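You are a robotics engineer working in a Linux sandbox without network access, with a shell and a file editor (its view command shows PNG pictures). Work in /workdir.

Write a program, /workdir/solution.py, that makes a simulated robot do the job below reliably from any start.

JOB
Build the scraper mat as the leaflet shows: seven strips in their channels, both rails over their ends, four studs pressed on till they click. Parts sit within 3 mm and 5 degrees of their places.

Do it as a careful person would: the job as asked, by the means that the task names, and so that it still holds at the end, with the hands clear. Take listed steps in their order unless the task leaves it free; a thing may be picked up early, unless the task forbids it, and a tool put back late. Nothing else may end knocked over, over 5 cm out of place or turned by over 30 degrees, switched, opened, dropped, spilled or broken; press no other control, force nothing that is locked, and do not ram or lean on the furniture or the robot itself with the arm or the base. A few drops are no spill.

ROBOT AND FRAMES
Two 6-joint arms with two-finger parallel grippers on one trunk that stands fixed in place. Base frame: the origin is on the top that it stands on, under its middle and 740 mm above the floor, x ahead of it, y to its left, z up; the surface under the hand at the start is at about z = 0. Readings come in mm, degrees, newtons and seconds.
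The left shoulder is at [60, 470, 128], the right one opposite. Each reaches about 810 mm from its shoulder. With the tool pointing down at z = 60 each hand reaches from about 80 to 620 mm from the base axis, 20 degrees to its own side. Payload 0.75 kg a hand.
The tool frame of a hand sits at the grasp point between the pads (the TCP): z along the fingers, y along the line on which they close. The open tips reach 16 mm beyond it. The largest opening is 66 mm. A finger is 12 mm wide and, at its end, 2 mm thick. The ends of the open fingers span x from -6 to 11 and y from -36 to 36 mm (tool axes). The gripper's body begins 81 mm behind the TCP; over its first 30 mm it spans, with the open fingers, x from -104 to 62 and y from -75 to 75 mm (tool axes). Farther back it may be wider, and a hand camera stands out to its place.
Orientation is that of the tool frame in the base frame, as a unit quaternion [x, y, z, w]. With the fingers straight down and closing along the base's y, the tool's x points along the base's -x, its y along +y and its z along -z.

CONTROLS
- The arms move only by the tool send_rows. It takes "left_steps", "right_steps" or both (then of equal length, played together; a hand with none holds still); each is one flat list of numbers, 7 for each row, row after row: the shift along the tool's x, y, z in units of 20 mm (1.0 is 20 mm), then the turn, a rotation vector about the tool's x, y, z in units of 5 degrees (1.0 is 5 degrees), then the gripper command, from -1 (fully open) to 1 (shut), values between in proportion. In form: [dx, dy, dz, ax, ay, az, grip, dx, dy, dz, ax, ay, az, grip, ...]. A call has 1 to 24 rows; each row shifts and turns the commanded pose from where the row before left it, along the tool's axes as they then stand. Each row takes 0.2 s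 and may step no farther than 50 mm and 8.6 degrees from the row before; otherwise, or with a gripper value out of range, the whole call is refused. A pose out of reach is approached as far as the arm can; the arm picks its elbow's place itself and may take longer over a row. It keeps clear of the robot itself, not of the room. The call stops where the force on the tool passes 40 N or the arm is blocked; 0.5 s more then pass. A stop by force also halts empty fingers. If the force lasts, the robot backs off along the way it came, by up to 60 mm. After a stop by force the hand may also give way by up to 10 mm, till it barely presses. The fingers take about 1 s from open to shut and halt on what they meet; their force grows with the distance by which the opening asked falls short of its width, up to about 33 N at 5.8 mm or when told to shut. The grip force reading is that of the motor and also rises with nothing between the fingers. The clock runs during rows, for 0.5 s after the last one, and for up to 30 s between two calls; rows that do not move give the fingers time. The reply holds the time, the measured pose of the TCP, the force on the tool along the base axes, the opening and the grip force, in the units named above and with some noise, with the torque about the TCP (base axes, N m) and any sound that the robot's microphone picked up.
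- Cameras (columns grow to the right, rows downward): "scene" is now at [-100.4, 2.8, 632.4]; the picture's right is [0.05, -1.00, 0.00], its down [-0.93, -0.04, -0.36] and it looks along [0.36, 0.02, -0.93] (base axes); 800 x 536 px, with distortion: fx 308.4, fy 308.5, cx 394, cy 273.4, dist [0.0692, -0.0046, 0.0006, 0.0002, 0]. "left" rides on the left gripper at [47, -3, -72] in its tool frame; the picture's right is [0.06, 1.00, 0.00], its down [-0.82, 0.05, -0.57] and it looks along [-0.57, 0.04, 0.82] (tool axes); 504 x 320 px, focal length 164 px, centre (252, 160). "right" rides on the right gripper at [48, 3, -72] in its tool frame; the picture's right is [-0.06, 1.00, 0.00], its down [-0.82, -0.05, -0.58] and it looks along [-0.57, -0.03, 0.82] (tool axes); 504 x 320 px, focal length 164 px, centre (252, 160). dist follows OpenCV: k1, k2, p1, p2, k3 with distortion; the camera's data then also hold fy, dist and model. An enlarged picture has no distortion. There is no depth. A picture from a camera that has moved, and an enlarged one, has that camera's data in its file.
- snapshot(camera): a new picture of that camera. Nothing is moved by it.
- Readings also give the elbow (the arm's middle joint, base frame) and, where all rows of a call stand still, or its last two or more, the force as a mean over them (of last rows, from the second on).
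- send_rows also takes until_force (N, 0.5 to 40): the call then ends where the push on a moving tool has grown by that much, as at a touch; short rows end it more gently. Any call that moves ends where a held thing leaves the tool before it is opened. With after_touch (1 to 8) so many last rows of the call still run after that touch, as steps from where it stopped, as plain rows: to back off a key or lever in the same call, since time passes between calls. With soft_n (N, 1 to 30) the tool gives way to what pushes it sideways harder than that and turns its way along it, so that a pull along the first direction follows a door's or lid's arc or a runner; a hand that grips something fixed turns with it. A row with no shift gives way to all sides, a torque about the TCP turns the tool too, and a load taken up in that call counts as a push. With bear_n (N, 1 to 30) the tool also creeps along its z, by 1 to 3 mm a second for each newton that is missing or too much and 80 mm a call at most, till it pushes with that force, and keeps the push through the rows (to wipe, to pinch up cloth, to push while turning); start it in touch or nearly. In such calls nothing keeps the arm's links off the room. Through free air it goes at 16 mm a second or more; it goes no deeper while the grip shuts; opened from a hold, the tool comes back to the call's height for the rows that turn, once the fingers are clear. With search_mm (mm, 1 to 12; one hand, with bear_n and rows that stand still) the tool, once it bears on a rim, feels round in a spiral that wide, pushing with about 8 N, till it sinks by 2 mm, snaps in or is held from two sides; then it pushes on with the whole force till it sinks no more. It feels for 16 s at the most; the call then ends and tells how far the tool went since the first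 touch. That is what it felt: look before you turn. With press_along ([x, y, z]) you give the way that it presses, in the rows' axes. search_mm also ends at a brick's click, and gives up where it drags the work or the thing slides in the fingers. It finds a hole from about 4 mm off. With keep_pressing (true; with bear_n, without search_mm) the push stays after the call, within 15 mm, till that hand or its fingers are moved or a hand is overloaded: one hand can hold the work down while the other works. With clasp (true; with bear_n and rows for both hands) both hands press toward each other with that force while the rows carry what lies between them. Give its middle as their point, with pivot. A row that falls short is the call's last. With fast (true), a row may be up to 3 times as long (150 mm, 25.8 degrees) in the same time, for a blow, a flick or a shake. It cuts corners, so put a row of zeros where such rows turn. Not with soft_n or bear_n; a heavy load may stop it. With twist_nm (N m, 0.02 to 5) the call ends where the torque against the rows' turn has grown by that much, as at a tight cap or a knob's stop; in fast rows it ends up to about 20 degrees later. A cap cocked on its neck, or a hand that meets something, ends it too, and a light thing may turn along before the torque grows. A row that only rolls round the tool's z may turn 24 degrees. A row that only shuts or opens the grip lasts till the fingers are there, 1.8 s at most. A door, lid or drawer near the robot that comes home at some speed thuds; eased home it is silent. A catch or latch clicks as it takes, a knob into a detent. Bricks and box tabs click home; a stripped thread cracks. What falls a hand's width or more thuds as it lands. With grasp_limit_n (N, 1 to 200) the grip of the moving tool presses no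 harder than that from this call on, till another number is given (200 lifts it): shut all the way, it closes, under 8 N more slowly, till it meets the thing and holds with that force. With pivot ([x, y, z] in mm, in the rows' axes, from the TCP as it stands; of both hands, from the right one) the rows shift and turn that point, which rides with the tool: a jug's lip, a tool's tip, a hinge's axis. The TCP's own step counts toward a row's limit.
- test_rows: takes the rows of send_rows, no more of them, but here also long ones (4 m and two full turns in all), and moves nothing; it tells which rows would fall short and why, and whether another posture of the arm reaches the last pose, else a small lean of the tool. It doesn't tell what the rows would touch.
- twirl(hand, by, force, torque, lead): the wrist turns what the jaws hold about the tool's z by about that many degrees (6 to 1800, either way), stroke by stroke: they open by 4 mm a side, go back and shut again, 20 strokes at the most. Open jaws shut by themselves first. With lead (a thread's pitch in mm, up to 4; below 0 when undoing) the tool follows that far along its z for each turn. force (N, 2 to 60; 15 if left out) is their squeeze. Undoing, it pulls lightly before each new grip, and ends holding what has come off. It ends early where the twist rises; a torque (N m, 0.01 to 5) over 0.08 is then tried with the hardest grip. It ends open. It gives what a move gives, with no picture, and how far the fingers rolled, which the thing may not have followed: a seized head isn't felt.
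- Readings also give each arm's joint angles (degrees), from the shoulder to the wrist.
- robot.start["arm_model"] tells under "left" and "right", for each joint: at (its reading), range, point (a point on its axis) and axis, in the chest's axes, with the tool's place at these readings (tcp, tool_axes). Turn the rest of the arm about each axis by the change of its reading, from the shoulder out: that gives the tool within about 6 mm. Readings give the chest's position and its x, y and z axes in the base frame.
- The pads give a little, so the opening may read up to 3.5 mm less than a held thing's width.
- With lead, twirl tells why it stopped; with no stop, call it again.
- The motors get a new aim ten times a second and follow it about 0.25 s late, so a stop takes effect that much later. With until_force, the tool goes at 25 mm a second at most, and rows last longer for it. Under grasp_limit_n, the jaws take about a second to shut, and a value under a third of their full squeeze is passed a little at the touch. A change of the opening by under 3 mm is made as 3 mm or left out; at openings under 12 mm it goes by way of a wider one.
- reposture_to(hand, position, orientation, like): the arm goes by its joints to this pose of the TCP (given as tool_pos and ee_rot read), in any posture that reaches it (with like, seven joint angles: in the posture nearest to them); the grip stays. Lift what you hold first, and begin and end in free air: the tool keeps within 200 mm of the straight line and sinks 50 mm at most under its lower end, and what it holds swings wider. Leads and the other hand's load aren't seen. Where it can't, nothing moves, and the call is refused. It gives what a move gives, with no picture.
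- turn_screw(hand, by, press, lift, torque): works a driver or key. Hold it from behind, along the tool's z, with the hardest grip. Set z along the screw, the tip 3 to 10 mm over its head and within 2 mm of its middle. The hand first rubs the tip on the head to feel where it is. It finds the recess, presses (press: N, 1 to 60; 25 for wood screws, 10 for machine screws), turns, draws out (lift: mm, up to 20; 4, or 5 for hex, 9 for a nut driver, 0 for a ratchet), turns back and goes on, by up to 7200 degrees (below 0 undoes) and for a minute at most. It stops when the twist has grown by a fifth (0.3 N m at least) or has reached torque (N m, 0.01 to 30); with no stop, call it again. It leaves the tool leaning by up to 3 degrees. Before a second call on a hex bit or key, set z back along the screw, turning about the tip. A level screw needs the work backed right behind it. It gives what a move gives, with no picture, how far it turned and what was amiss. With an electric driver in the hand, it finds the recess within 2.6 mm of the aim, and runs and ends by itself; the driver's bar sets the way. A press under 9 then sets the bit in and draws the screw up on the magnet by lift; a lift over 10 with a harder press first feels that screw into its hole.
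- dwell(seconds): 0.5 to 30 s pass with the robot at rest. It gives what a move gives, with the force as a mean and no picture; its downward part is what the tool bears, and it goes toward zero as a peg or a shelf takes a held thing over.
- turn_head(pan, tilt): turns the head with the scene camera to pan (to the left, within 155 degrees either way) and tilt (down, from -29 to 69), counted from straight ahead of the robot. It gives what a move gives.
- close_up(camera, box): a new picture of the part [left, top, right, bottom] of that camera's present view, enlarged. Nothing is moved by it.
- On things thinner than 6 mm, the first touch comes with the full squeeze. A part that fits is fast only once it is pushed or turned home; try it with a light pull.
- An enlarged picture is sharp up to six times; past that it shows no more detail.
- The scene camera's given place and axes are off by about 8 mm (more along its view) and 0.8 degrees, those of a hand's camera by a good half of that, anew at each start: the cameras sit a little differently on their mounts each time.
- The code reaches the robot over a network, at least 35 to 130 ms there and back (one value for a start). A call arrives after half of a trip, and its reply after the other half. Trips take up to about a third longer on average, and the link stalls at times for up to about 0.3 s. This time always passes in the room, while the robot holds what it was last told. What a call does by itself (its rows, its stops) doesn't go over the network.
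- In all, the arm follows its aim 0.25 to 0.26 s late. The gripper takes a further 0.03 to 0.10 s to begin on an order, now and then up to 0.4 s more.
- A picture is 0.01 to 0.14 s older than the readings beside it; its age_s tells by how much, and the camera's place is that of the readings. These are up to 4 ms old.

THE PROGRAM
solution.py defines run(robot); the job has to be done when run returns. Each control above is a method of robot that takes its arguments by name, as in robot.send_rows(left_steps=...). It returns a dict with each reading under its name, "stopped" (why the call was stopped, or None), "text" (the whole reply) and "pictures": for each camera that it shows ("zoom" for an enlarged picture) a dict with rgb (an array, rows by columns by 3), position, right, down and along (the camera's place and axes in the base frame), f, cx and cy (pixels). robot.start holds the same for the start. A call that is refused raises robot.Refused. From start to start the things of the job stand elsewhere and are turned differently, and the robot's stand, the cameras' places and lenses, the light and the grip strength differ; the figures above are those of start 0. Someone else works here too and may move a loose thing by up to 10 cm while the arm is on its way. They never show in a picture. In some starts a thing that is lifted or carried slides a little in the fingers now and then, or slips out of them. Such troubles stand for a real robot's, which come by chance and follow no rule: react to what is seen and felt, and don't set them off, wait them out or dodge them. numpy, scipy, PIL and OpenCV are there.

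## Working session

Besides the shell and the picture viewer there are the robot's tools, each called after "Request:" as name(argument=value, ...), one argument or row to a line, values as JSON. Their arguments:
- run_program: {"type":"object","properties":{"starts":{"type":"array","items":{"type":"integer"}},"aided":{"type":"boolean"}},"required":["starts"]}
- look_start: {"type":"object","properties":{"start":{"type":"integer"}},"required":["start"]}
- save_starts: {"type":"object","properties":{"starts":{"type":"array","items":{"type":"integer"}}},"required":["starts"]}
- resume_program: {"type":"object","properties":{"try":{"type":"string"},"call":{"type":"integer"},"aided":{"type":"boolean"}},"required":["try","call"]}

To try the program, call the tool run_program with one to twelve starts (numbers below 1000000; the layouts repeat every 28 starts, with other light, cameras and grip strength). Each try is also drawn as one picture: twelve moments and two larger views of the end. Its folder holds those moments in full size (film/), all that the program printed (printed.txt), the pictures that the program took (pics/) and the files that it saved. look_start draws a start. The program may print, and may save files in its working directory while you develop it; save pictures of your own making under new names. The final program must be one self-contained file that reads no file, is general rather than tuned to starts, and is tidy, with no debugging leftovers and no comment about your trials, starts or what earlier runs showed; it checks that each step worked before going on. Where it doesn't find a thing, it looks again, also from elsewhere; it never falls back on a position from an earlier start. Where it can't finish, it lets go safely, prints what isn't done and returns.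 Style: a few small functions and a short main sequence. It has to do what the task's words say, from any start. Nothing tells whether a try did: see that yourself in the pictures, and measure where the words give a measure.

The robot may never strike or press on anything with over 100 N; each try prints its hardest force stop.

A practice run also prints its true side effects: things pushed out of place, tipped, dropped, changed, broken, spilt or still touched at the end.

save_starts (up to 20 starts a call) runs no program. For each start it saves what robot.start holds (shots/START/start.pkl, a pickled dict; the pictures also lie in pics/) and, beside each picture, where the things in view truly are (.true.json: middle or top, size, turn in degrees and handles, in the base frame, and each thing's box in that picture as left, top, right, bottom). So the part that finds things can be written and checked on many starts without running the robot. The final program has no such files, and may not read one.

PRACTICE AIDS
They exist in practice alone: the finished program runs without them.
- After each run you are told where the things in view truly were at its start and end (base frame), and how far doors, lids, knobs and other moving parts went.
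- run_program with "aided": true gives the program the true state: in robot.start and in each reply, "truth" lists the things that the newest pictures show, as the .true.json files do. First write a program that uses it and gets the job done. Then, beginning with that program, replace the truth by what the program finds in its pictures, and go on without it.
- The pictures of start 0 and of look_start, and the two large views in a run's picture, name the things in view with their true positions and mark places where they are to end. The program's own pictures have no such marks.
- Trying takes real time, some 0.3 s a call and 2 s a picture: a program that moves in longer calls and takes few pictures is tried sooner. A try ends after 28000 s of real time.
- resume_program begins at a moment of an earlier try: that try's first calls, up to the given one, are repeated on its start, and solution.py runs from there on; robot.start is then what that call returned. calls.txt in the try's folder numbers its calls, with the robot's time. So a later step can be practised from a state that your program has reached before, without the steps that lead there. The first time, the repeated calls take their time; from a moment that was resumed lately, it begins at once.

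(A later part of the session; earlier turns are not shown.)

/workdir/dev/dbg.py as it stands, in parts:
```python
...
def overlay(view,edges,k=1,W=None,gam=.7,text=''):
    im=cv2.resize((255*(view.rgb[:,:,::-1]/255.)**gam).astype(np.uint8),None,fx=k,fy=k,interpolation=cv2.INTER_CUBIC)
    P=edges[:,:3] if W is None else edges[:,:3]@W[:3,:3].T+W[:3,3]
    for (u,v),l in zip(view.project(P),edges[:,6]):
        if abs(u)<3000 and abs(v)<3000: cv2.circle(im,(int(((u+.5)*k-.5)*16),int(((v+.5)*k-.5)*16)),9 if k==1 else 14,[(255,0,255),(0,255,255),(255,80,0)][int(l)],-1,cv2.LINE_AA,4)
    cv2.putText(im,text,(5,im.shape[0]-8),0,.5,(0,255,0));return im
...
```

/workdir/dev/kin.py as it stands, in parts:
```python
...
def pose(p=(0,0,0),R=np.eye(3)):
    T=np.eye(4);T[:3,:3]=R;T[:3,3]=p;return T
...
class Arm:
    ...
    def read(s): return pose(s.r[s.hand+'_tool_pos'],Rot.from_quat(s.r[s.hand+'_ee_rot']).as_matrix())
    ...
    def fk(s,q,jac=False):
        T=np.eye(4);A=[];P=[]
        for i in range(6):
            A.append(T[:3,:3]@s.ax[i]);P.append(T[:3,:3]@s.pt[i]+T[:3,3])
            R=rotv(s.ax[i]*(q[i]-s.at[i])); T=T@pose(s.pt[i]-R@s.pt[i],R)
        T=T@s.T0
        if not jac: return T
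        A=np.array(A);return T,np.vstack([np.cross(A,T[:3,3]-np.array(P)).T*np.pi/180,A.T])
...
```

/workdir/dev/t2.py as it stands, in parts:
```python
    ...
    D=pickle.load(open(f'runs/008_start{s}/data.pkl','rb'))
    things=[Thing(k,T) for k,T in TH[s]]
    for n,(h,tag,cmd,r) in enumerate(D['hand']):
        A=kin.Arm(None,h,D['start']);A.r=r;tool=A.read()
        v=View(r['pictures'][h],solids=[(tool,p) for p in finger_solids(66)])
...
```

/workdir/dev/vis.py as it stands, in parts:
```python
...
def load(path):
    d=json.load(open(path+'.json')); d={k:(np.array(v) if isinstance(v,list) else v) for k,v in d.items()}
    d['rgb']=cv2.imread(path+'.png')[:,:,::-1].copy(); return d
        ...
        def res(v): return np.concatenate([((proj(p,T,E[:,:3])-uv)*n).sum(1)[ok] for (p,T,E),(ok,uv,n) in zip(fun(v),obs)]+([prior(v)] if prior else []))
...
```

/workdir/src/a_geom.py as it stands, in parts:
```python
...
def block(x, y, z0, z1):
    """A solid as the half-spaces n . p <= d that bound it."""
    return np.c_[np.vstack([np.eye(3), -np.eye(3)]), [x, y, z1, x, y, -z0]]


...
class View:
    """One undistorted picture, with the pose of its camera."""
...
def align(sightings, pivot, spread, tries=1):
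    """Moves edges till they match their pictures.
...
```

View /tmp/m.png

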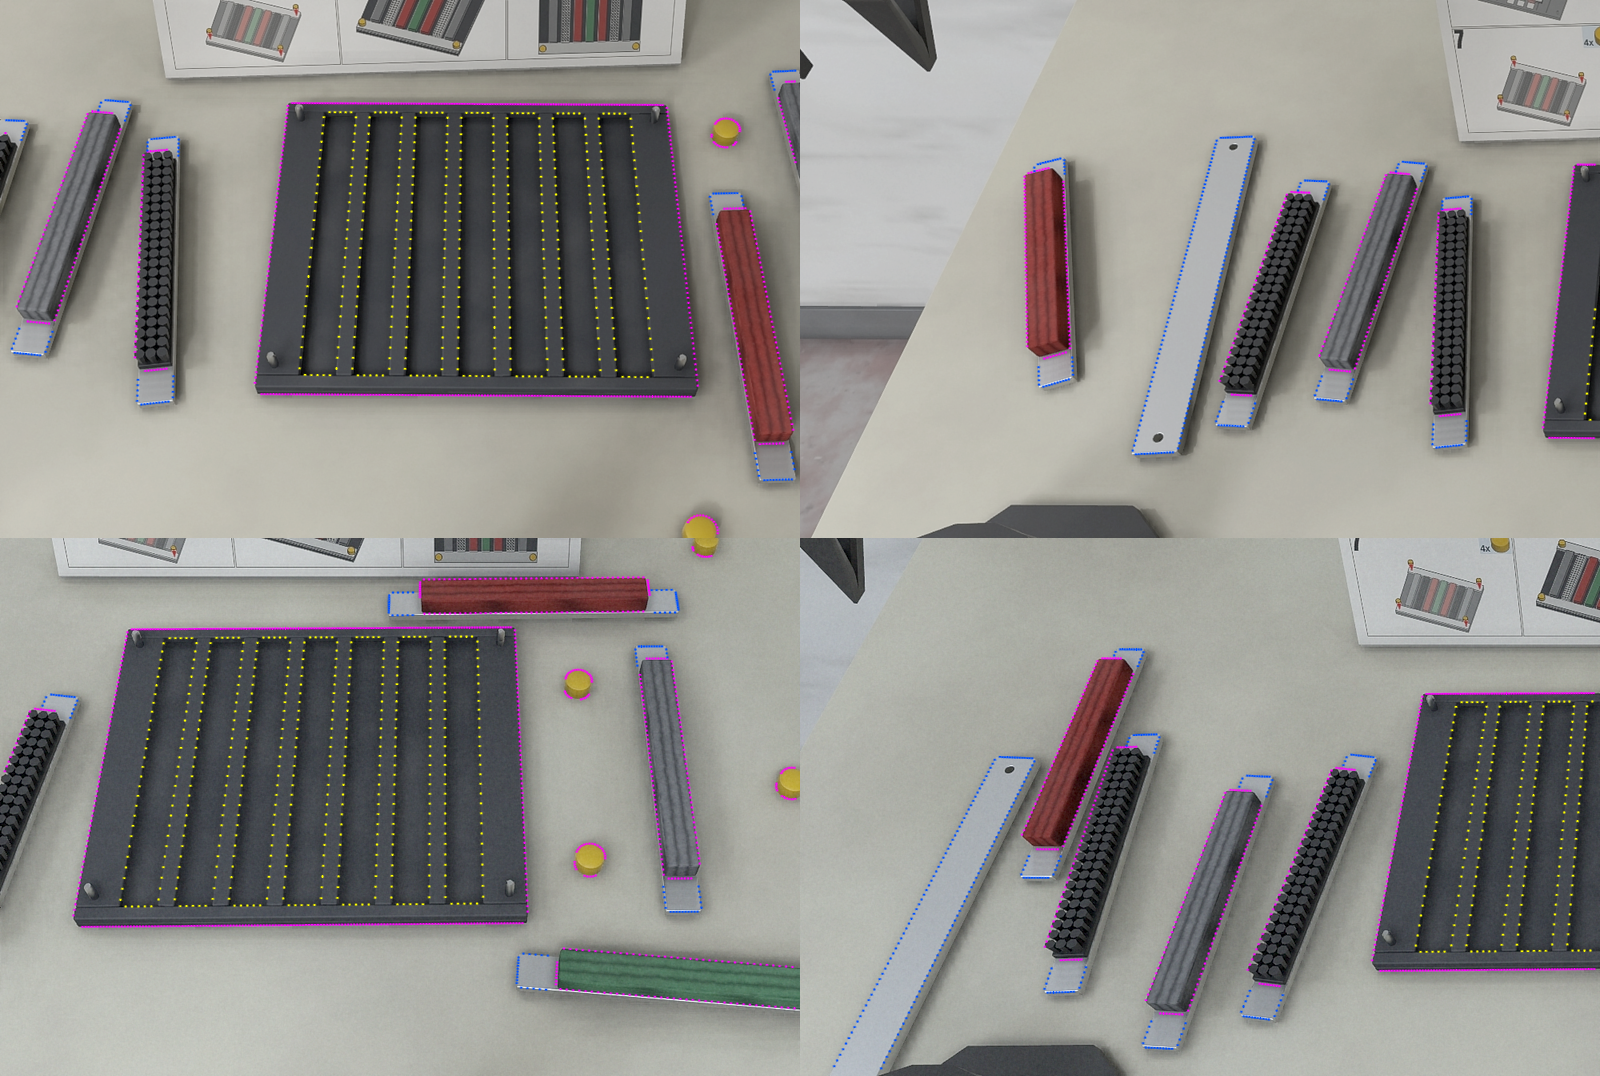

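```bash
cd /workdir; python3 - <<'E'
import re
s=open('dev/t2.py').read()
s=s.replace("A=kin.Arm(None,h,D['start']);A.r=r;tool=A.read()","A=kin.Arm(None,h,D['start']);mount=inv(A.read())@View(S['pictures'][h]).given;tool=View(r['pictures'][h]).given@inv(mount)")
s=s.replace("    things=[Thing","    S=pickle.load(open(f'shots/{s}/start.pkl','rb'))\n    things=[Thing")
open('dev/t2.py','w').write(s)
E
python3 dev/t2.py
```

```text
1 l pose [331. 422. 132.] d [ 0.97 -7.92  3.02] [-3.71 -0.64  3.9 ] dq [-0.97 -0.65  0.1   3.77 -0.76  1.65] 0.89 sd [0.89 0.42 0.42 0.28]
1 l pose [395. 335.  87.] d [ 0.78 -6.56  3.27] [-3.63 -0.04  4.22] dq [-0.94 -0.6   0.18  3.76 -1.    1.61] 0.88 sd [0.9  0.42 0.25 0.37]
1 l pose [332. 253.  80.] d [-2.74 -7.75  3.83] [-3.35  0.73  4.24] dq [-0.53 -0.83  0.32  3.55 -1.05  2.03] 0.88 sd [0.63 0.34 0.2  0.25]
1 l pose [330. 164.  86.] d [-1.68 -7.53  4.03] [-3.27  1.24  4.18] dq [-0.63 -0.54  0.03  3.37 -1.17  2.22] 0.93 sd [0.81 0.31 0.2  0.25]
1 l hyst [326. 162.  86.] d [-1.72 -7.58  3.93] [-3.22  1.31  4.2 ] dq [-0.65 -0.5  -0.01  3.41 -1.13  2.2 ] 0.93 sd [0.78 0.31 0.2  0.24]
1 l hyst [331. 161.  73.] d [-2.65 -7.62  3.97] [-3.24  0.99  4.3 ] dq [-0.45 -0.73  0.31  3.23 -1.41  2.49] 0.94 sd [0.76 0.3  0.21 0.23]
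1 l pose [331.  65.  83.] d [-1.14 -7.51  3.81] [-3.01  1.81  3.55] dq [-0.7  -0.16 -0.44  3.3  -0.94  2.01] 0.98 sd [1.21 0.26 0.18 0.27]
1 l pose [231.  61.  72.] d [-3.9  -8.07  3.29] [-2.5   1.83  3.96] dq [-0.38 -0.21 -0.33  2.94 -1.1   2.51] 0.97 sd [0.23 0.41 0.41 0.12]
1 l pose [228.  90.  74.] d [-10.72  -3.3    4.29] [-2.16  2.43  4.09] dq [-0.01 -1.19  0.97  3.48 -0.83  2.66] 0.92 sd [0.2  0.34 0.5  0.07]
1 l pose [395. 131.  83.] d [-7.92 -2.49  4.76] [-2.93  1.75  3.75] dq [-0.51 -1.62  1.79  3.47 -1.06  2.24] 0.91 sd [0.24 0.7  0.34 0.06]
1 l pose [332. 160. 156.] d [-4.08 -8.35  4.29] [-3.26  1.25  3.52] dq [-0.33 -0.6   0.06  3.19 -1.15  2.62] 0.92 sd [0.86 0.37 0.21 0.24]
1 l pose [221. 202.  82.] d [-8.02 -8.15  3.47] [-2.77  1.69  4.53] dq [ 0.12 -0.81  0.25  3.39 -1.04  2.98] 0.85 sd [0.47 0.55 0.5  0.12]
1 l pose [445. 401.  86.] d [ 4.09 -4.04  2.91] [-3.64 -0.79  4.44] dq [-1.28 -0.3  -0.11  3.81 -1.03  1.58] 0.88 sd [0.8  0.61 0.53 0.46]
1 l pose [328. 498.  83.] d [ 2.55 -7.26  3.56] [-2.73 -1.32  4.29] dq [-0.57 -0.75  0.05  3.35 -0.36  2.05] 0.93 sd [0.66 0.42 0.6  0.29]
1 r pose [ 329. -421.  131.] d [ 2.21 -5.26  0.55] [-3.31  1.5   5.32] dq [ 1.05  1.5  -1.52 -3.21  2.04 -3.21] 0.92 sd [1.17 0.59 0.73 0.33]
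1 r pose [ 397. -333.   86.] d [ 3.61 -4.84  0.69] [-3.7   1.24  5.64] dq [ 0.8   1.67 -2.32 -3.38  3.12 -3.46] 0.95 sd [0.62 0.43 0.27 0.28]
1 r pose [ 329. -254.   79.] d [ 5.52 -6.71  0.65] [-3.62  0.32  5.62] dq [ 0.25  1.41 -1.88 -3.19  2.89 -3.95] 0.86 sd [0.54 0.3  0.22 0.2 ]
1 r pose [ 328. -103.   84.] d [ 6.63 -6.64  0.57] [-3.78 -0.82  5.26] dq [ 0.18  1.3  -2.11 -3.17  3.28 -4.16] 0.97 sd [0.77 0.26 0.21 0.22]
1 r hyst [ 325. -103.   85.] d [ 6.41 -6.39  0.67] [-3.76 -0.83  5.27] dq [ 0.23  1.32 -2.14 -3.19  3.3  -4.12] 0.97 sd [0.78 0.26 0.21 0.23]
1 r hyst [ 330. -102.   71.] d [ 6.91 -6.69  0.51] [-3.72 -0.64  5.34] dq [ 0.13  1.36 -2.19 -3.12  3.32 -4.27] 0.95 sd [0.74 0.25 0.21 0.22]
1 r pose [330.  -4.  83.] d [ 6.77 -7.05  0.88] [-3.7  -1.04  4.72] dq [ 0.09  1.73 -3.19 -2.94  4.02 -4.5 ] 0.99 sd [1.15 0.26 0.23 0.26]
1 r pose [229.  -2.  67.] d [ 8.09 -7.21  1.48] [-3.46 -1.48  5.18] dq [ 0.02  1.04 -1.92 -2.96  3.51 -4.54] 0.99 sd [0.17 0.34 0.35 0.11]
1 r pose [228. -31.  70.] d [ 7.93 -4.57  1.87] [-3.07 -1.    5.24] dq [-0.08  1.26 -2.34 -2.46  3.48 -4.66] 0.93 sd [0.26 0.35 0.61 0.11]
1 r pose [397. -72.  81.] d [ 4.35 -3.81  1.3 ] [-3.46 -0.35  4.73] dq [ 0.38  1.9  -3.53 -2.66  3.95 -4.06] 0.85 sd [0.21 0.53 0.36 0.07]
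1 r pose [331. -98. 151.] d [ 7.01 -6.84  0.55] [-3.83 -0.74  4.64] dq [ 0.15  1.59 -2.46 -3.12  3.42 -4.28] 0.98 sd [0.96 0.31 0.23 0.23]
1 r pose [ 219. -203.   83.] d [ 8.9  -6.35  1.21] [-3.2  -0.73  5.74] dq [-0.34  1.14 -1.52 -2.86  2.64 -4.76] 0.89 sd [0.32 0.43 0.3  0.08]
1 r pose [ 447. -399.   87.] d [ 1.72 -5.45  0.62] [-2.86  2.44  5.28] dq [ 0.46  1.8  -2.64 -2.7   3.69 -3.82] 0.97 sd [0.95 0.94 0.51 0.58]
1 r pose [ 329. -499.   84.] d [ 3.97 -4.07 -2.65] [-1.03  1.93  5.91] dq [ 0.3   2.19 -1.72 -1.64  1.29 -4.81] 0.99 sd [2.17 1.15 1.42 0.61]
22 l pose [329. 421. 130.] d [ 2.72  3.32 -3.08] [ 1.51 -2.58 -3.71] dq [ 0.6  -0.91  1.56 -2.07 -2.94 -2.33] 0.9 sd [0.59 0.51 0.31 0.21]
22 l pose [395. 332.  85.] d [ 2.88 -0.39 -3.58] [ 1.09 -2.4  -3.89] dq [ 0.95 -0.31  1.2  -2.2  -2.72 -1.91] 0.91 sd [0.55 0.33 0.26 0.25]
22 l pose [329. 252.  80.] d [ 1.65 -2.38 -3.81] [ 0.14 -2.48 -4.05] dq [ 1.13 -0.29  1.21 -2.   -2.77 -1.92] 0.96 sd [0.65 0.37 0.26 0.22]
22 l pose [328. 164.  84.] d [ 0.39 -4.25 -4.15] [-0.17 -2.52 -3.91] dq [ 1.23 -0.17  1.15 -1.99 -2.77 -1.83] 0.99 sd [0.99 0.27 0.25 0.24]
22 l hyst [326. 163.  85.] d [ 0.48 -3.97 -4.03] [-0.17 -2.48 -3.9 ] dq [ 1.18 -0.19  1.13 -1.96 -2.7  -1.89] 0.99 sd [1.03 0.27 0.24 0.24]
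22 l hyst [330. 161.  75.] d [ 0.52 -4.25 -4.17] [-0.22 -2.49 -3.98] dq [ 1.2  -0.17  1.14 -2.   -2.78 -1.89] 0.99 sd [0.95 0.25 0.23 0.23]
22 l pose [329.  63.  83.] d [-1.25 -5.17 -4.33] [-0.34 -2.57 -3.65] dq [ 1.26 -0.24  1.29 -2.06 -2.76 -1.81] 1.0 sd [1.42 0.26 0.23 0.27]
22 l pose [229.  63.  73.] d [-3.69 -6.33 -4.89] [-0.75 -2.63 -3.84] dq [ 1.74  0.07  0.89 -2.39 -2.65 -1.16] 0.96 sd [0.19 0.38 0.3  0.1 ]
22 l pose [230.  92.  75.] d [-1.91 -8.69 -4.33] [-1.1  -2.5  -3.91] dq [ 1.62  0.34  0.38 -2.08 -2.74 -1.4 ] 0.97 sd [0.2  0.27 0.42 0.06]
22 l pose [397. 132.  84.] d [ 0.15 -7.06 -4.  ] [-0.18 -2.83 -3.65] dq [ 1.36 -0.22  1.19 -1.98 -3.1  -1.68] 0.96 sd [0.2  0.5  0.35 0.05]
22 l pose [332. 159. 155.] d [ 1.14 -4.17 -3.8 ] [-0.01 -2.53 -3.51] dq [ 1.2  -0.25  1.09 -1.99 -2.52 -1.91] 0.98 sd [0.98 0.33 0.23 0.25]
22 l pose [221. 202.  82.] d [-0.39 -6.07 -3.9 ] [-0.79 -2.63 -4.06] dq [ 1.82  0.02  0.85 -2.21 -2.88 -1.1 ] 0.84 sd [0.3  0.36 0.47 0.1 ]
22 l pose [445. 399.  85.] d [ 1.87  1.44 -3.66] [ 1.64 -2.22 -3.82] dq [ 0.77 -0.58  1.65 -2.26 -2.97 -2.04] 0.98 sd [1.27 0.77 0.46 0.37]
22 l pose [329. 498.  84.] d [ 2.07  5.7  -3.12] [ 1.73 -2.11 -4.03] dq [-0.02 -0.67  1.4  -1.8  -3.06 -3.09] 0.96 sd [0.44 0.74 0.39 0.24]
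22 r pose [ 330. -421.  132.] d [ 1.06  2.11 -4.5 ] [ 2.96  3.04 -5.64] dq [-2.14  2.15 -1.11  3.68  1.41  2.25] 0.98 sd [1.34 0.59 0.75 0.3 ]
22 r pose [ 395. -333.   86.] d [ 0.98 -2.41 -2.67] [ 1.96  3.32 -5.97] dq [-2.16  1.59 -1.48  3.44  2.21  2.35] 0.99 sd [1.01 0.49 0.33 0.44]
22 r pose [ 329. -252.   79.] d [ 0.13 -6.05 -2.9 ] [ 0.69  3.35 -6.19] dq [-2.43  0.93 -0.47  3.07  1.72  2.35] 0.96 sd [0.48 0.31 0.22 0.2 ]
22 r pose [ 329. -105.   84.] d [ 2.79 -9.11 -2.64] [-0.3   3.59 -5.54] dq [-2.22  0.64 -0.39  2.89  2.11  2.45] 0.95 sd [0.58 0.27 0.17 0.19]
22 r hyst [ 327. -105.   84.] d [ 2.96 -8.65 -2.84] [-0.35  3.67 -5.52] dq [-2.23  0.78 -0.55  2.93  2.21  2.42] 0.95 sd [0.62 0.27 0.18 0.19]
22 r hyst [ 331. -102.   71.] d [ 2.63 -9.04 -2.79] [-0.3   3.53 -5.62] dq [-2.19  0.65 -0.37  2.93  2.05  2.48] 0.96 sd [0.53 0.24 0.16 0.18]
22 r pose [330.  -4.  82.] d [  5.57 -10.14  -2.85] [-0.6   3.77 -4.8 ] dq [-2.19  0.75 -0.7   3.01  2.36  2.36] 1.0 sd [1.16 0.27 0.17 0.25]
22 r pose [231.  -3.  68.] d [  5.77 -11.69  -2.92] [-1.42  3.32 -5.25] dq [-2.25  0.11  0.55  2.84  1.81  2.32] 0.97 sd [0.18 0.34 0.27 0.1 ]
22 r pose [228. -32.  70.] d [  1.98 -10.67  -2.44] [-1.48  3.75 -5.51] dq [-2.08  0.22  0.34  3.25  2.16  2.45] 0.96 sd [0.21 0.3  0.37 0.1 ]
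22 r pose [397. -71.  83.] d [ 0.88 -8.33 -2.06] [ 0.07  4.1  -5.  ] dq [-1.93  0.84 -0.96  3.28  2.69  2.64] 0.84 sd [0.21 0.52 0.36 0.07]
22 r pose [ 333. -100.  151.] d [ 3.4  -8.05 -2.6 ] [-0.26  3.83 -4.83] dq [-2.27  0.93 -0.81  3.02  2.35  2.31] 0.99 sd [0.86 0.3  0.21 0.23]
22 r pose [ 220. -203.   82.] d [ 2.36 -9.39 -2.73] [-0.59  3.8  -6.  ] dq [-3.28  0.62  0.02  3.35  1.87  1.12] 0.9 sd [0.37 0.53 0.58 0.11]
22 r pose [ 446. -400.   86.] d [-1.    2.85 -2.51] [ 0.52 -1.65 -3.24] dq [ 0.33 -0.91  1.83  0.23 -2.65  3.47] 0.85 sd [0.92 0.81 0.78 0.67]
22 r pose [ 328. -500.   84.] d [ 1.78  6.22 -1.02] [ 2.64  2.71 -5.93] dq [-0.56  2.17 -1.96  2.88  2.69  4.  ] 1.0 sd [2.6  0.49 1.98 0.53]
0.027614831924438477
```

View /tmp/m.png

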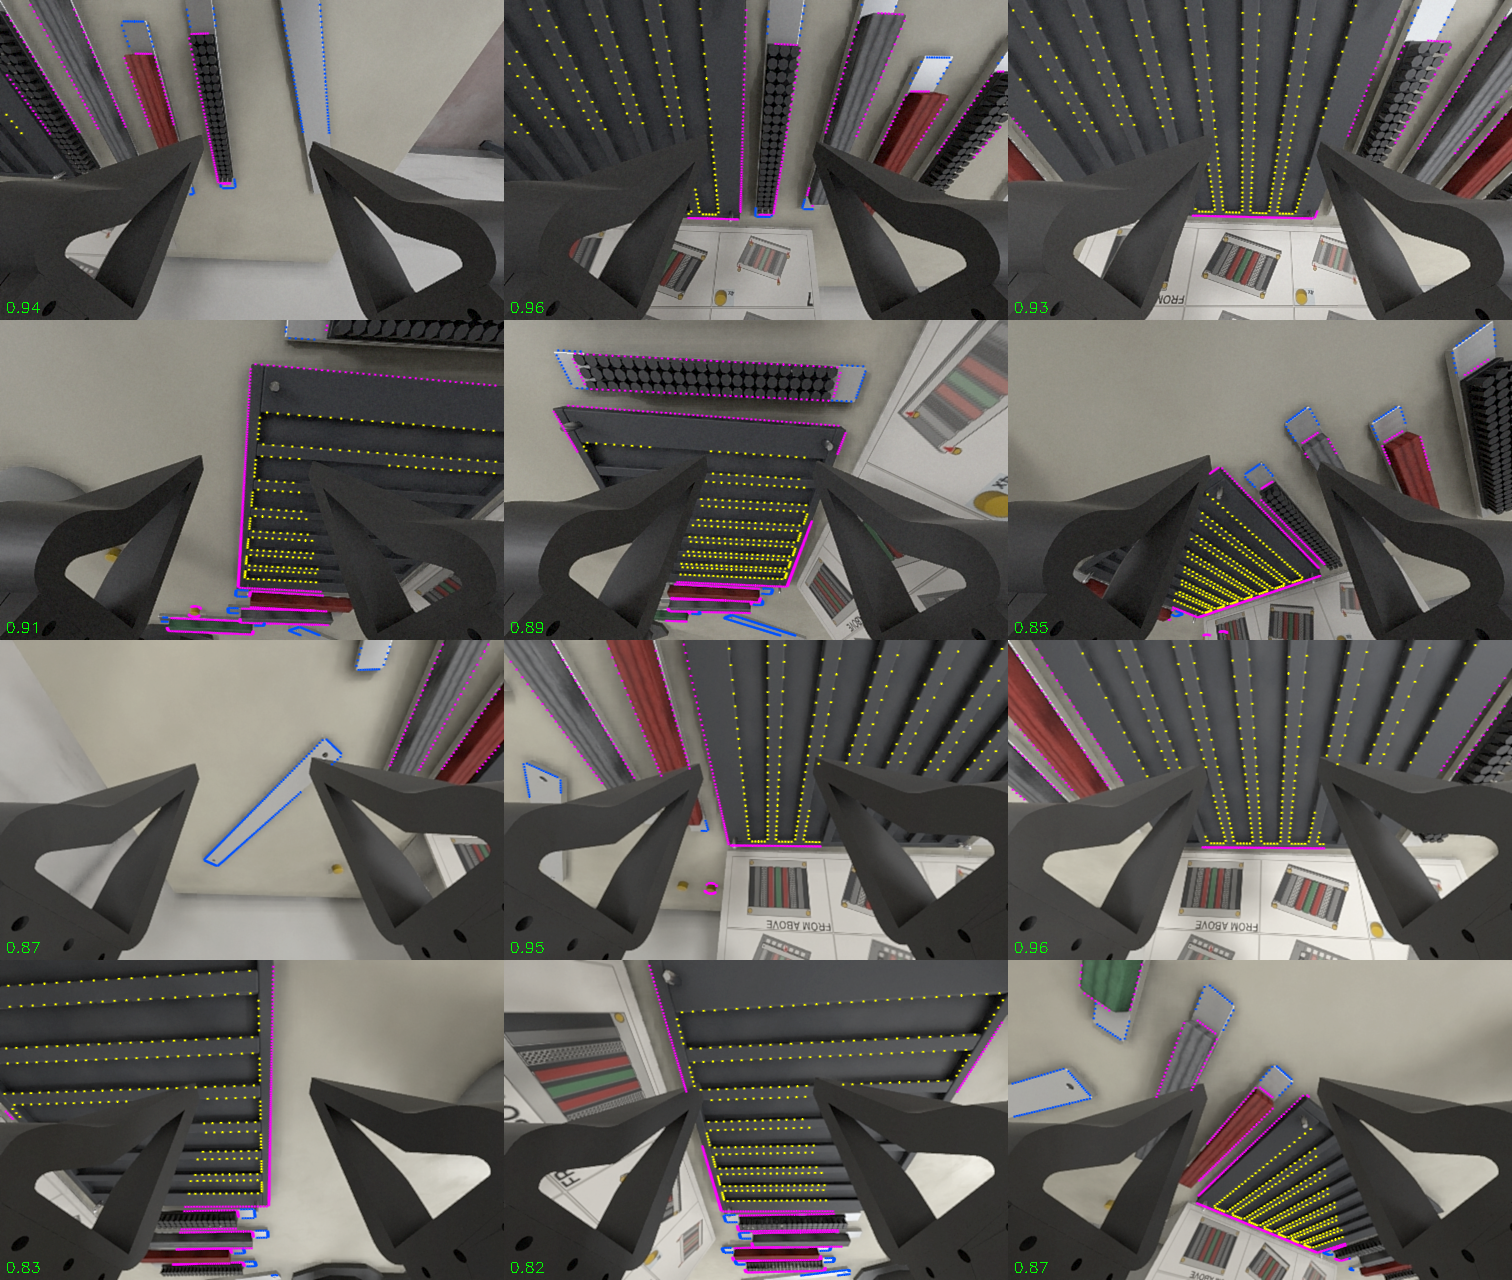

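```bash
cd /workdir
cat > dev/t3.py <<'E'
import sys;sys.path[:0]=['/workdir/dev','/workdir/src']
from dbg import *; from a_geom import *
import kin
RES=pickle.load(open('/tmp/res.pkl','rb'))
def adj(T): # twist in frame T -> twist at origin frame (mm,deg)
    R=T[:3,:3];p=T[:3,3];S=np.array([[0,-p[2],p[1]],[p[2],0,-p[0]],[-p[1],p[0],0]])*np.pi/180
    return np.block([[R,S@R],[np.zeros((3,3)),R]])
def feats(A,q,tool,mode):
    T,Jm=A.fk(q,True);Rt=np.kron(np.eye(2),tool[:3,:3].T)
    cols=[Rt@Jm,np.eye(6),adj(inv(tool)@pose(300,0,0))];sig=[2,2,2,3,3,3]+[3,3,3,.4,.4,.4]+[5,5,1,.15,.15,.5]
    if mode>=1:
        az=pose(*tool[:3,3],0,0,np.degrees(np.arctan2(tool[1,3]-A.pt[0,1],tool[0,3]-60)))
        cols.append(adj(inv(tool)@az));sig+=[4,4,4,1,1,1]
    if mode>=2:
        cols+=[Rt@Jm*np.radians(q-np.array([40,10,90,0,80,40]))];sig+=[.7]*6
    return np.hstack(cols),np.array(sig)
for mode in (0,1,2):
    errs=[];par=[]
    for s in(1,22,9,14):
        D=pickle.load(open(f'runs/008_start{s}/data.pkl','rb'))
        for h in('left','right'):
            A=kin.Arm(None,h,D['start']);R=[r for r in RES if r[0]==s and r[1]==h]
            X=[feats(A,r[3],r[5],mode) for r in R];sig=X[0][1];Y=[six(inv(r[5])@r[6]) for r in R]
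            Wt=[inv(inv(r[8])+np.diag(np.square([.3,.3,.3,.1,.1,.1]))) for r in R]
            for i in range(len(R)):
                idx=[k for k in range(len(R)) if k!=i and np.sqrt(np.diag(inv(R[k][8])))[5]<.4 and R[k][5][1,3]*np.sign(A.pt[0,1])<390]
                H=np.diag(1/sig**2)+sum(X[k][0].T@Wt[k]@X[k][0] for k in idx);p=np.linalg.solve(H,sum(X[k][0].T@Wt[k]@Y[k] for k in idx))
                if R[i][5][1,3]*np.sign(A.pt[0,1])<390: errs.append(Y[i]-X[i][0]@p)
            par.append(p)
    errs=np.array(errs);print(mode,errs.std(0),abs(errs).max(0))
    if mode<2: print(np.array(par))
E
python3 dev/t3.py; python3 - <<'E'
import sys;sys.path[:0]=['/workdir/dev','/workdir/src']
from dbg import *; from a_geom import *
import vis
p=vis.load('runs/007_start0/pics/043_right');S=pickle.load(open('shots/0/start.pkl','rb'))
tool=pose(*S['right_tool_pos']);tool[:3,:3]=Rotation.from_quat(S['right_ee_rot']).as_matrix()
mount=inv(tool)@View(S['pictures']['right']).given;print(six(mount))
v=View(p,mount)
P=np.array([[x,y,z] for x in(-6,6) for y in(-33,33,-35,35) for z in(16,)]+[[0,y,z] for y in(-33,33) for z in range(-40,16,8)])
im=overlay(v,np.c_[P,np.zeros((len(P),4))],3);cv2.imwrite('/tmp/m.png',im[250:])
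E
```

```text
0 [0.93 0.94 0.5  0.36 0.18 0.13] [3.07 4.99 1.96 2.96 0.96 0.78]
[[-0.86  0.03 -0.39  3.03 -0.75  1.86 -1.   -5.49 -2.27  0.5  -0.08 -0.03 -3.26  3.67  0.28 -0.05 -0.1   0.17]
 [ 0.57 -0.04 -0.45 -2.79  2.93 -3.45 -1.76 -0.84  1.86  0.14 -0.3  -0.06  4.72  2.97 -0.27 -0.12  0.23  0.3 ]
 [ 1.12  0.57 -0.67 -1.9  -1.74 -2.28 -1.06  1.8   2.63 -0.17 -0.11  0.04 -5.24  1.95 -0.36 -0.02 -0.08  0.28]
 [-1.4  -0.11  0.56  3.25  2.35  3.6  -1.55  1.19  1.03 -0.22 -0.24  0.06  7.05 -1.52 -0.1  -0.   -0.17  0.55]
 [-0.29  0.35  0.26  0.54  0.07 -0.05  6.11 -3.2  -1.58  0.06 -0.12  0.    1.27 -0.43  0.12  0.11 -0.47 -0.07]
 [ 0.8   0.32 -0.08 -2.82  0.13  0.46 -3.91 -1.44 -1.05 -0.37 -0.24  0.01  0.66  1.95  0.04 -0.29 -0.21  0.02]
 [ 0.89  0.05 -0.15 -3.07  2.68  4.35  0.86 -0.21 -0.25 -0.05  0.1  -0.08  3.7   2.32 -0.11  0.05  0.03 -0.46]
 [ 0.47  0.39 -0.72 -0.63 -0.87 -1.84  8.8   1.74 -0.16 -0.33 -0.09 -0.03 -3.6  -0.04 -0.05  0.1  -0.25 -0.26]]
1 [1.01 1.1  0.51 0.36 0.19 0.13] [3.72 5.17 2.   2.96 1.01 0.86]
[[-0.81 -0.04 -0.06  3.07 -0.97  1.69 -0.92 -5.51 -1.01  0.52 -0.12 -0.03 -3.52  3.97  0.16 -0.09 -0.14  0.17  1.62  0.54  2.58  0.    0.06  0.2 ]
 [ 0.53 -0.11 -0.25 -2.61  2.41 -3.44 -1.62 -0.86  0.79  0.11 -0.38 -0.06  4.26  2.14 -0.05 -0.1   0.18  0.29  0.3  -0.3  -0.78 -0.11  0.53  0.1 ]
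 [ 0.96  0.38 -0.26 -1.85 -2.14 -2.1  -1.03  1.84  0.54 -0.14 -0.16  0.04 -5.52  2.86 -0.11 -0.03 -0.09  0.27  1.7  -1.31 -1.68  0.03  0.24 -0.36]
 [-1.49 -0.12  0.6   3.43  2.09  3.06 -1.56  1.14  0.41 -0.23 -0.24  0.05  7.04 -1.75 -0.03 -0.   -0.16  0.56 -0.5   0.32 -0.55 -0.21  0.24 -0.41]
 [-0.12  0.43  0.08  0.3   0.12  0.35  6.08 -3.29 -0.77  0.03 -0.1  -0.01  1.35 -1.01  0.03  0.12 -0.47 -0.06 -1.3   0.74  0.53 -0.25  0.01 -0.16]
 [ 0.77  0.3   0.04 -2.78 -0.19  0.24 -3.85 -1.46 -0.77 -0.4  -0.28  0.    0.44  1.5   0.05 -0.26 -0.24  0.02  0.15  0.02  0.83 -0.02  0.3  -0.19]
 [ 1.07 -0.1   0.29 -2.98  1.91  3.92  1.03 -0.29 -0.85 -0.03  0.03 -0.07  3.22  2.79  0.02  0.04 -0.04 -0.45  0.5   1.94  0.33  0.01  0.64  0.59]
 [ 0.89  0.36 -0.72 -1.58 -0.72 -0.61  8.85  2.01 -0.07 -0.26 -0.12 -0.01 -3.82  0.79 -0.01  0.07 -0.34 -0.29 -0.07 -1.11 -0.24  1.1  -0.12  0.59]]
2 [1.02 1.07 0.53 0.36 0.2  0.16] [3.97 4.84 2.01 2.96 1.01 0.82]
[ 47.57   3.02 -71.35 -27.04 -28.64  90.16]
```

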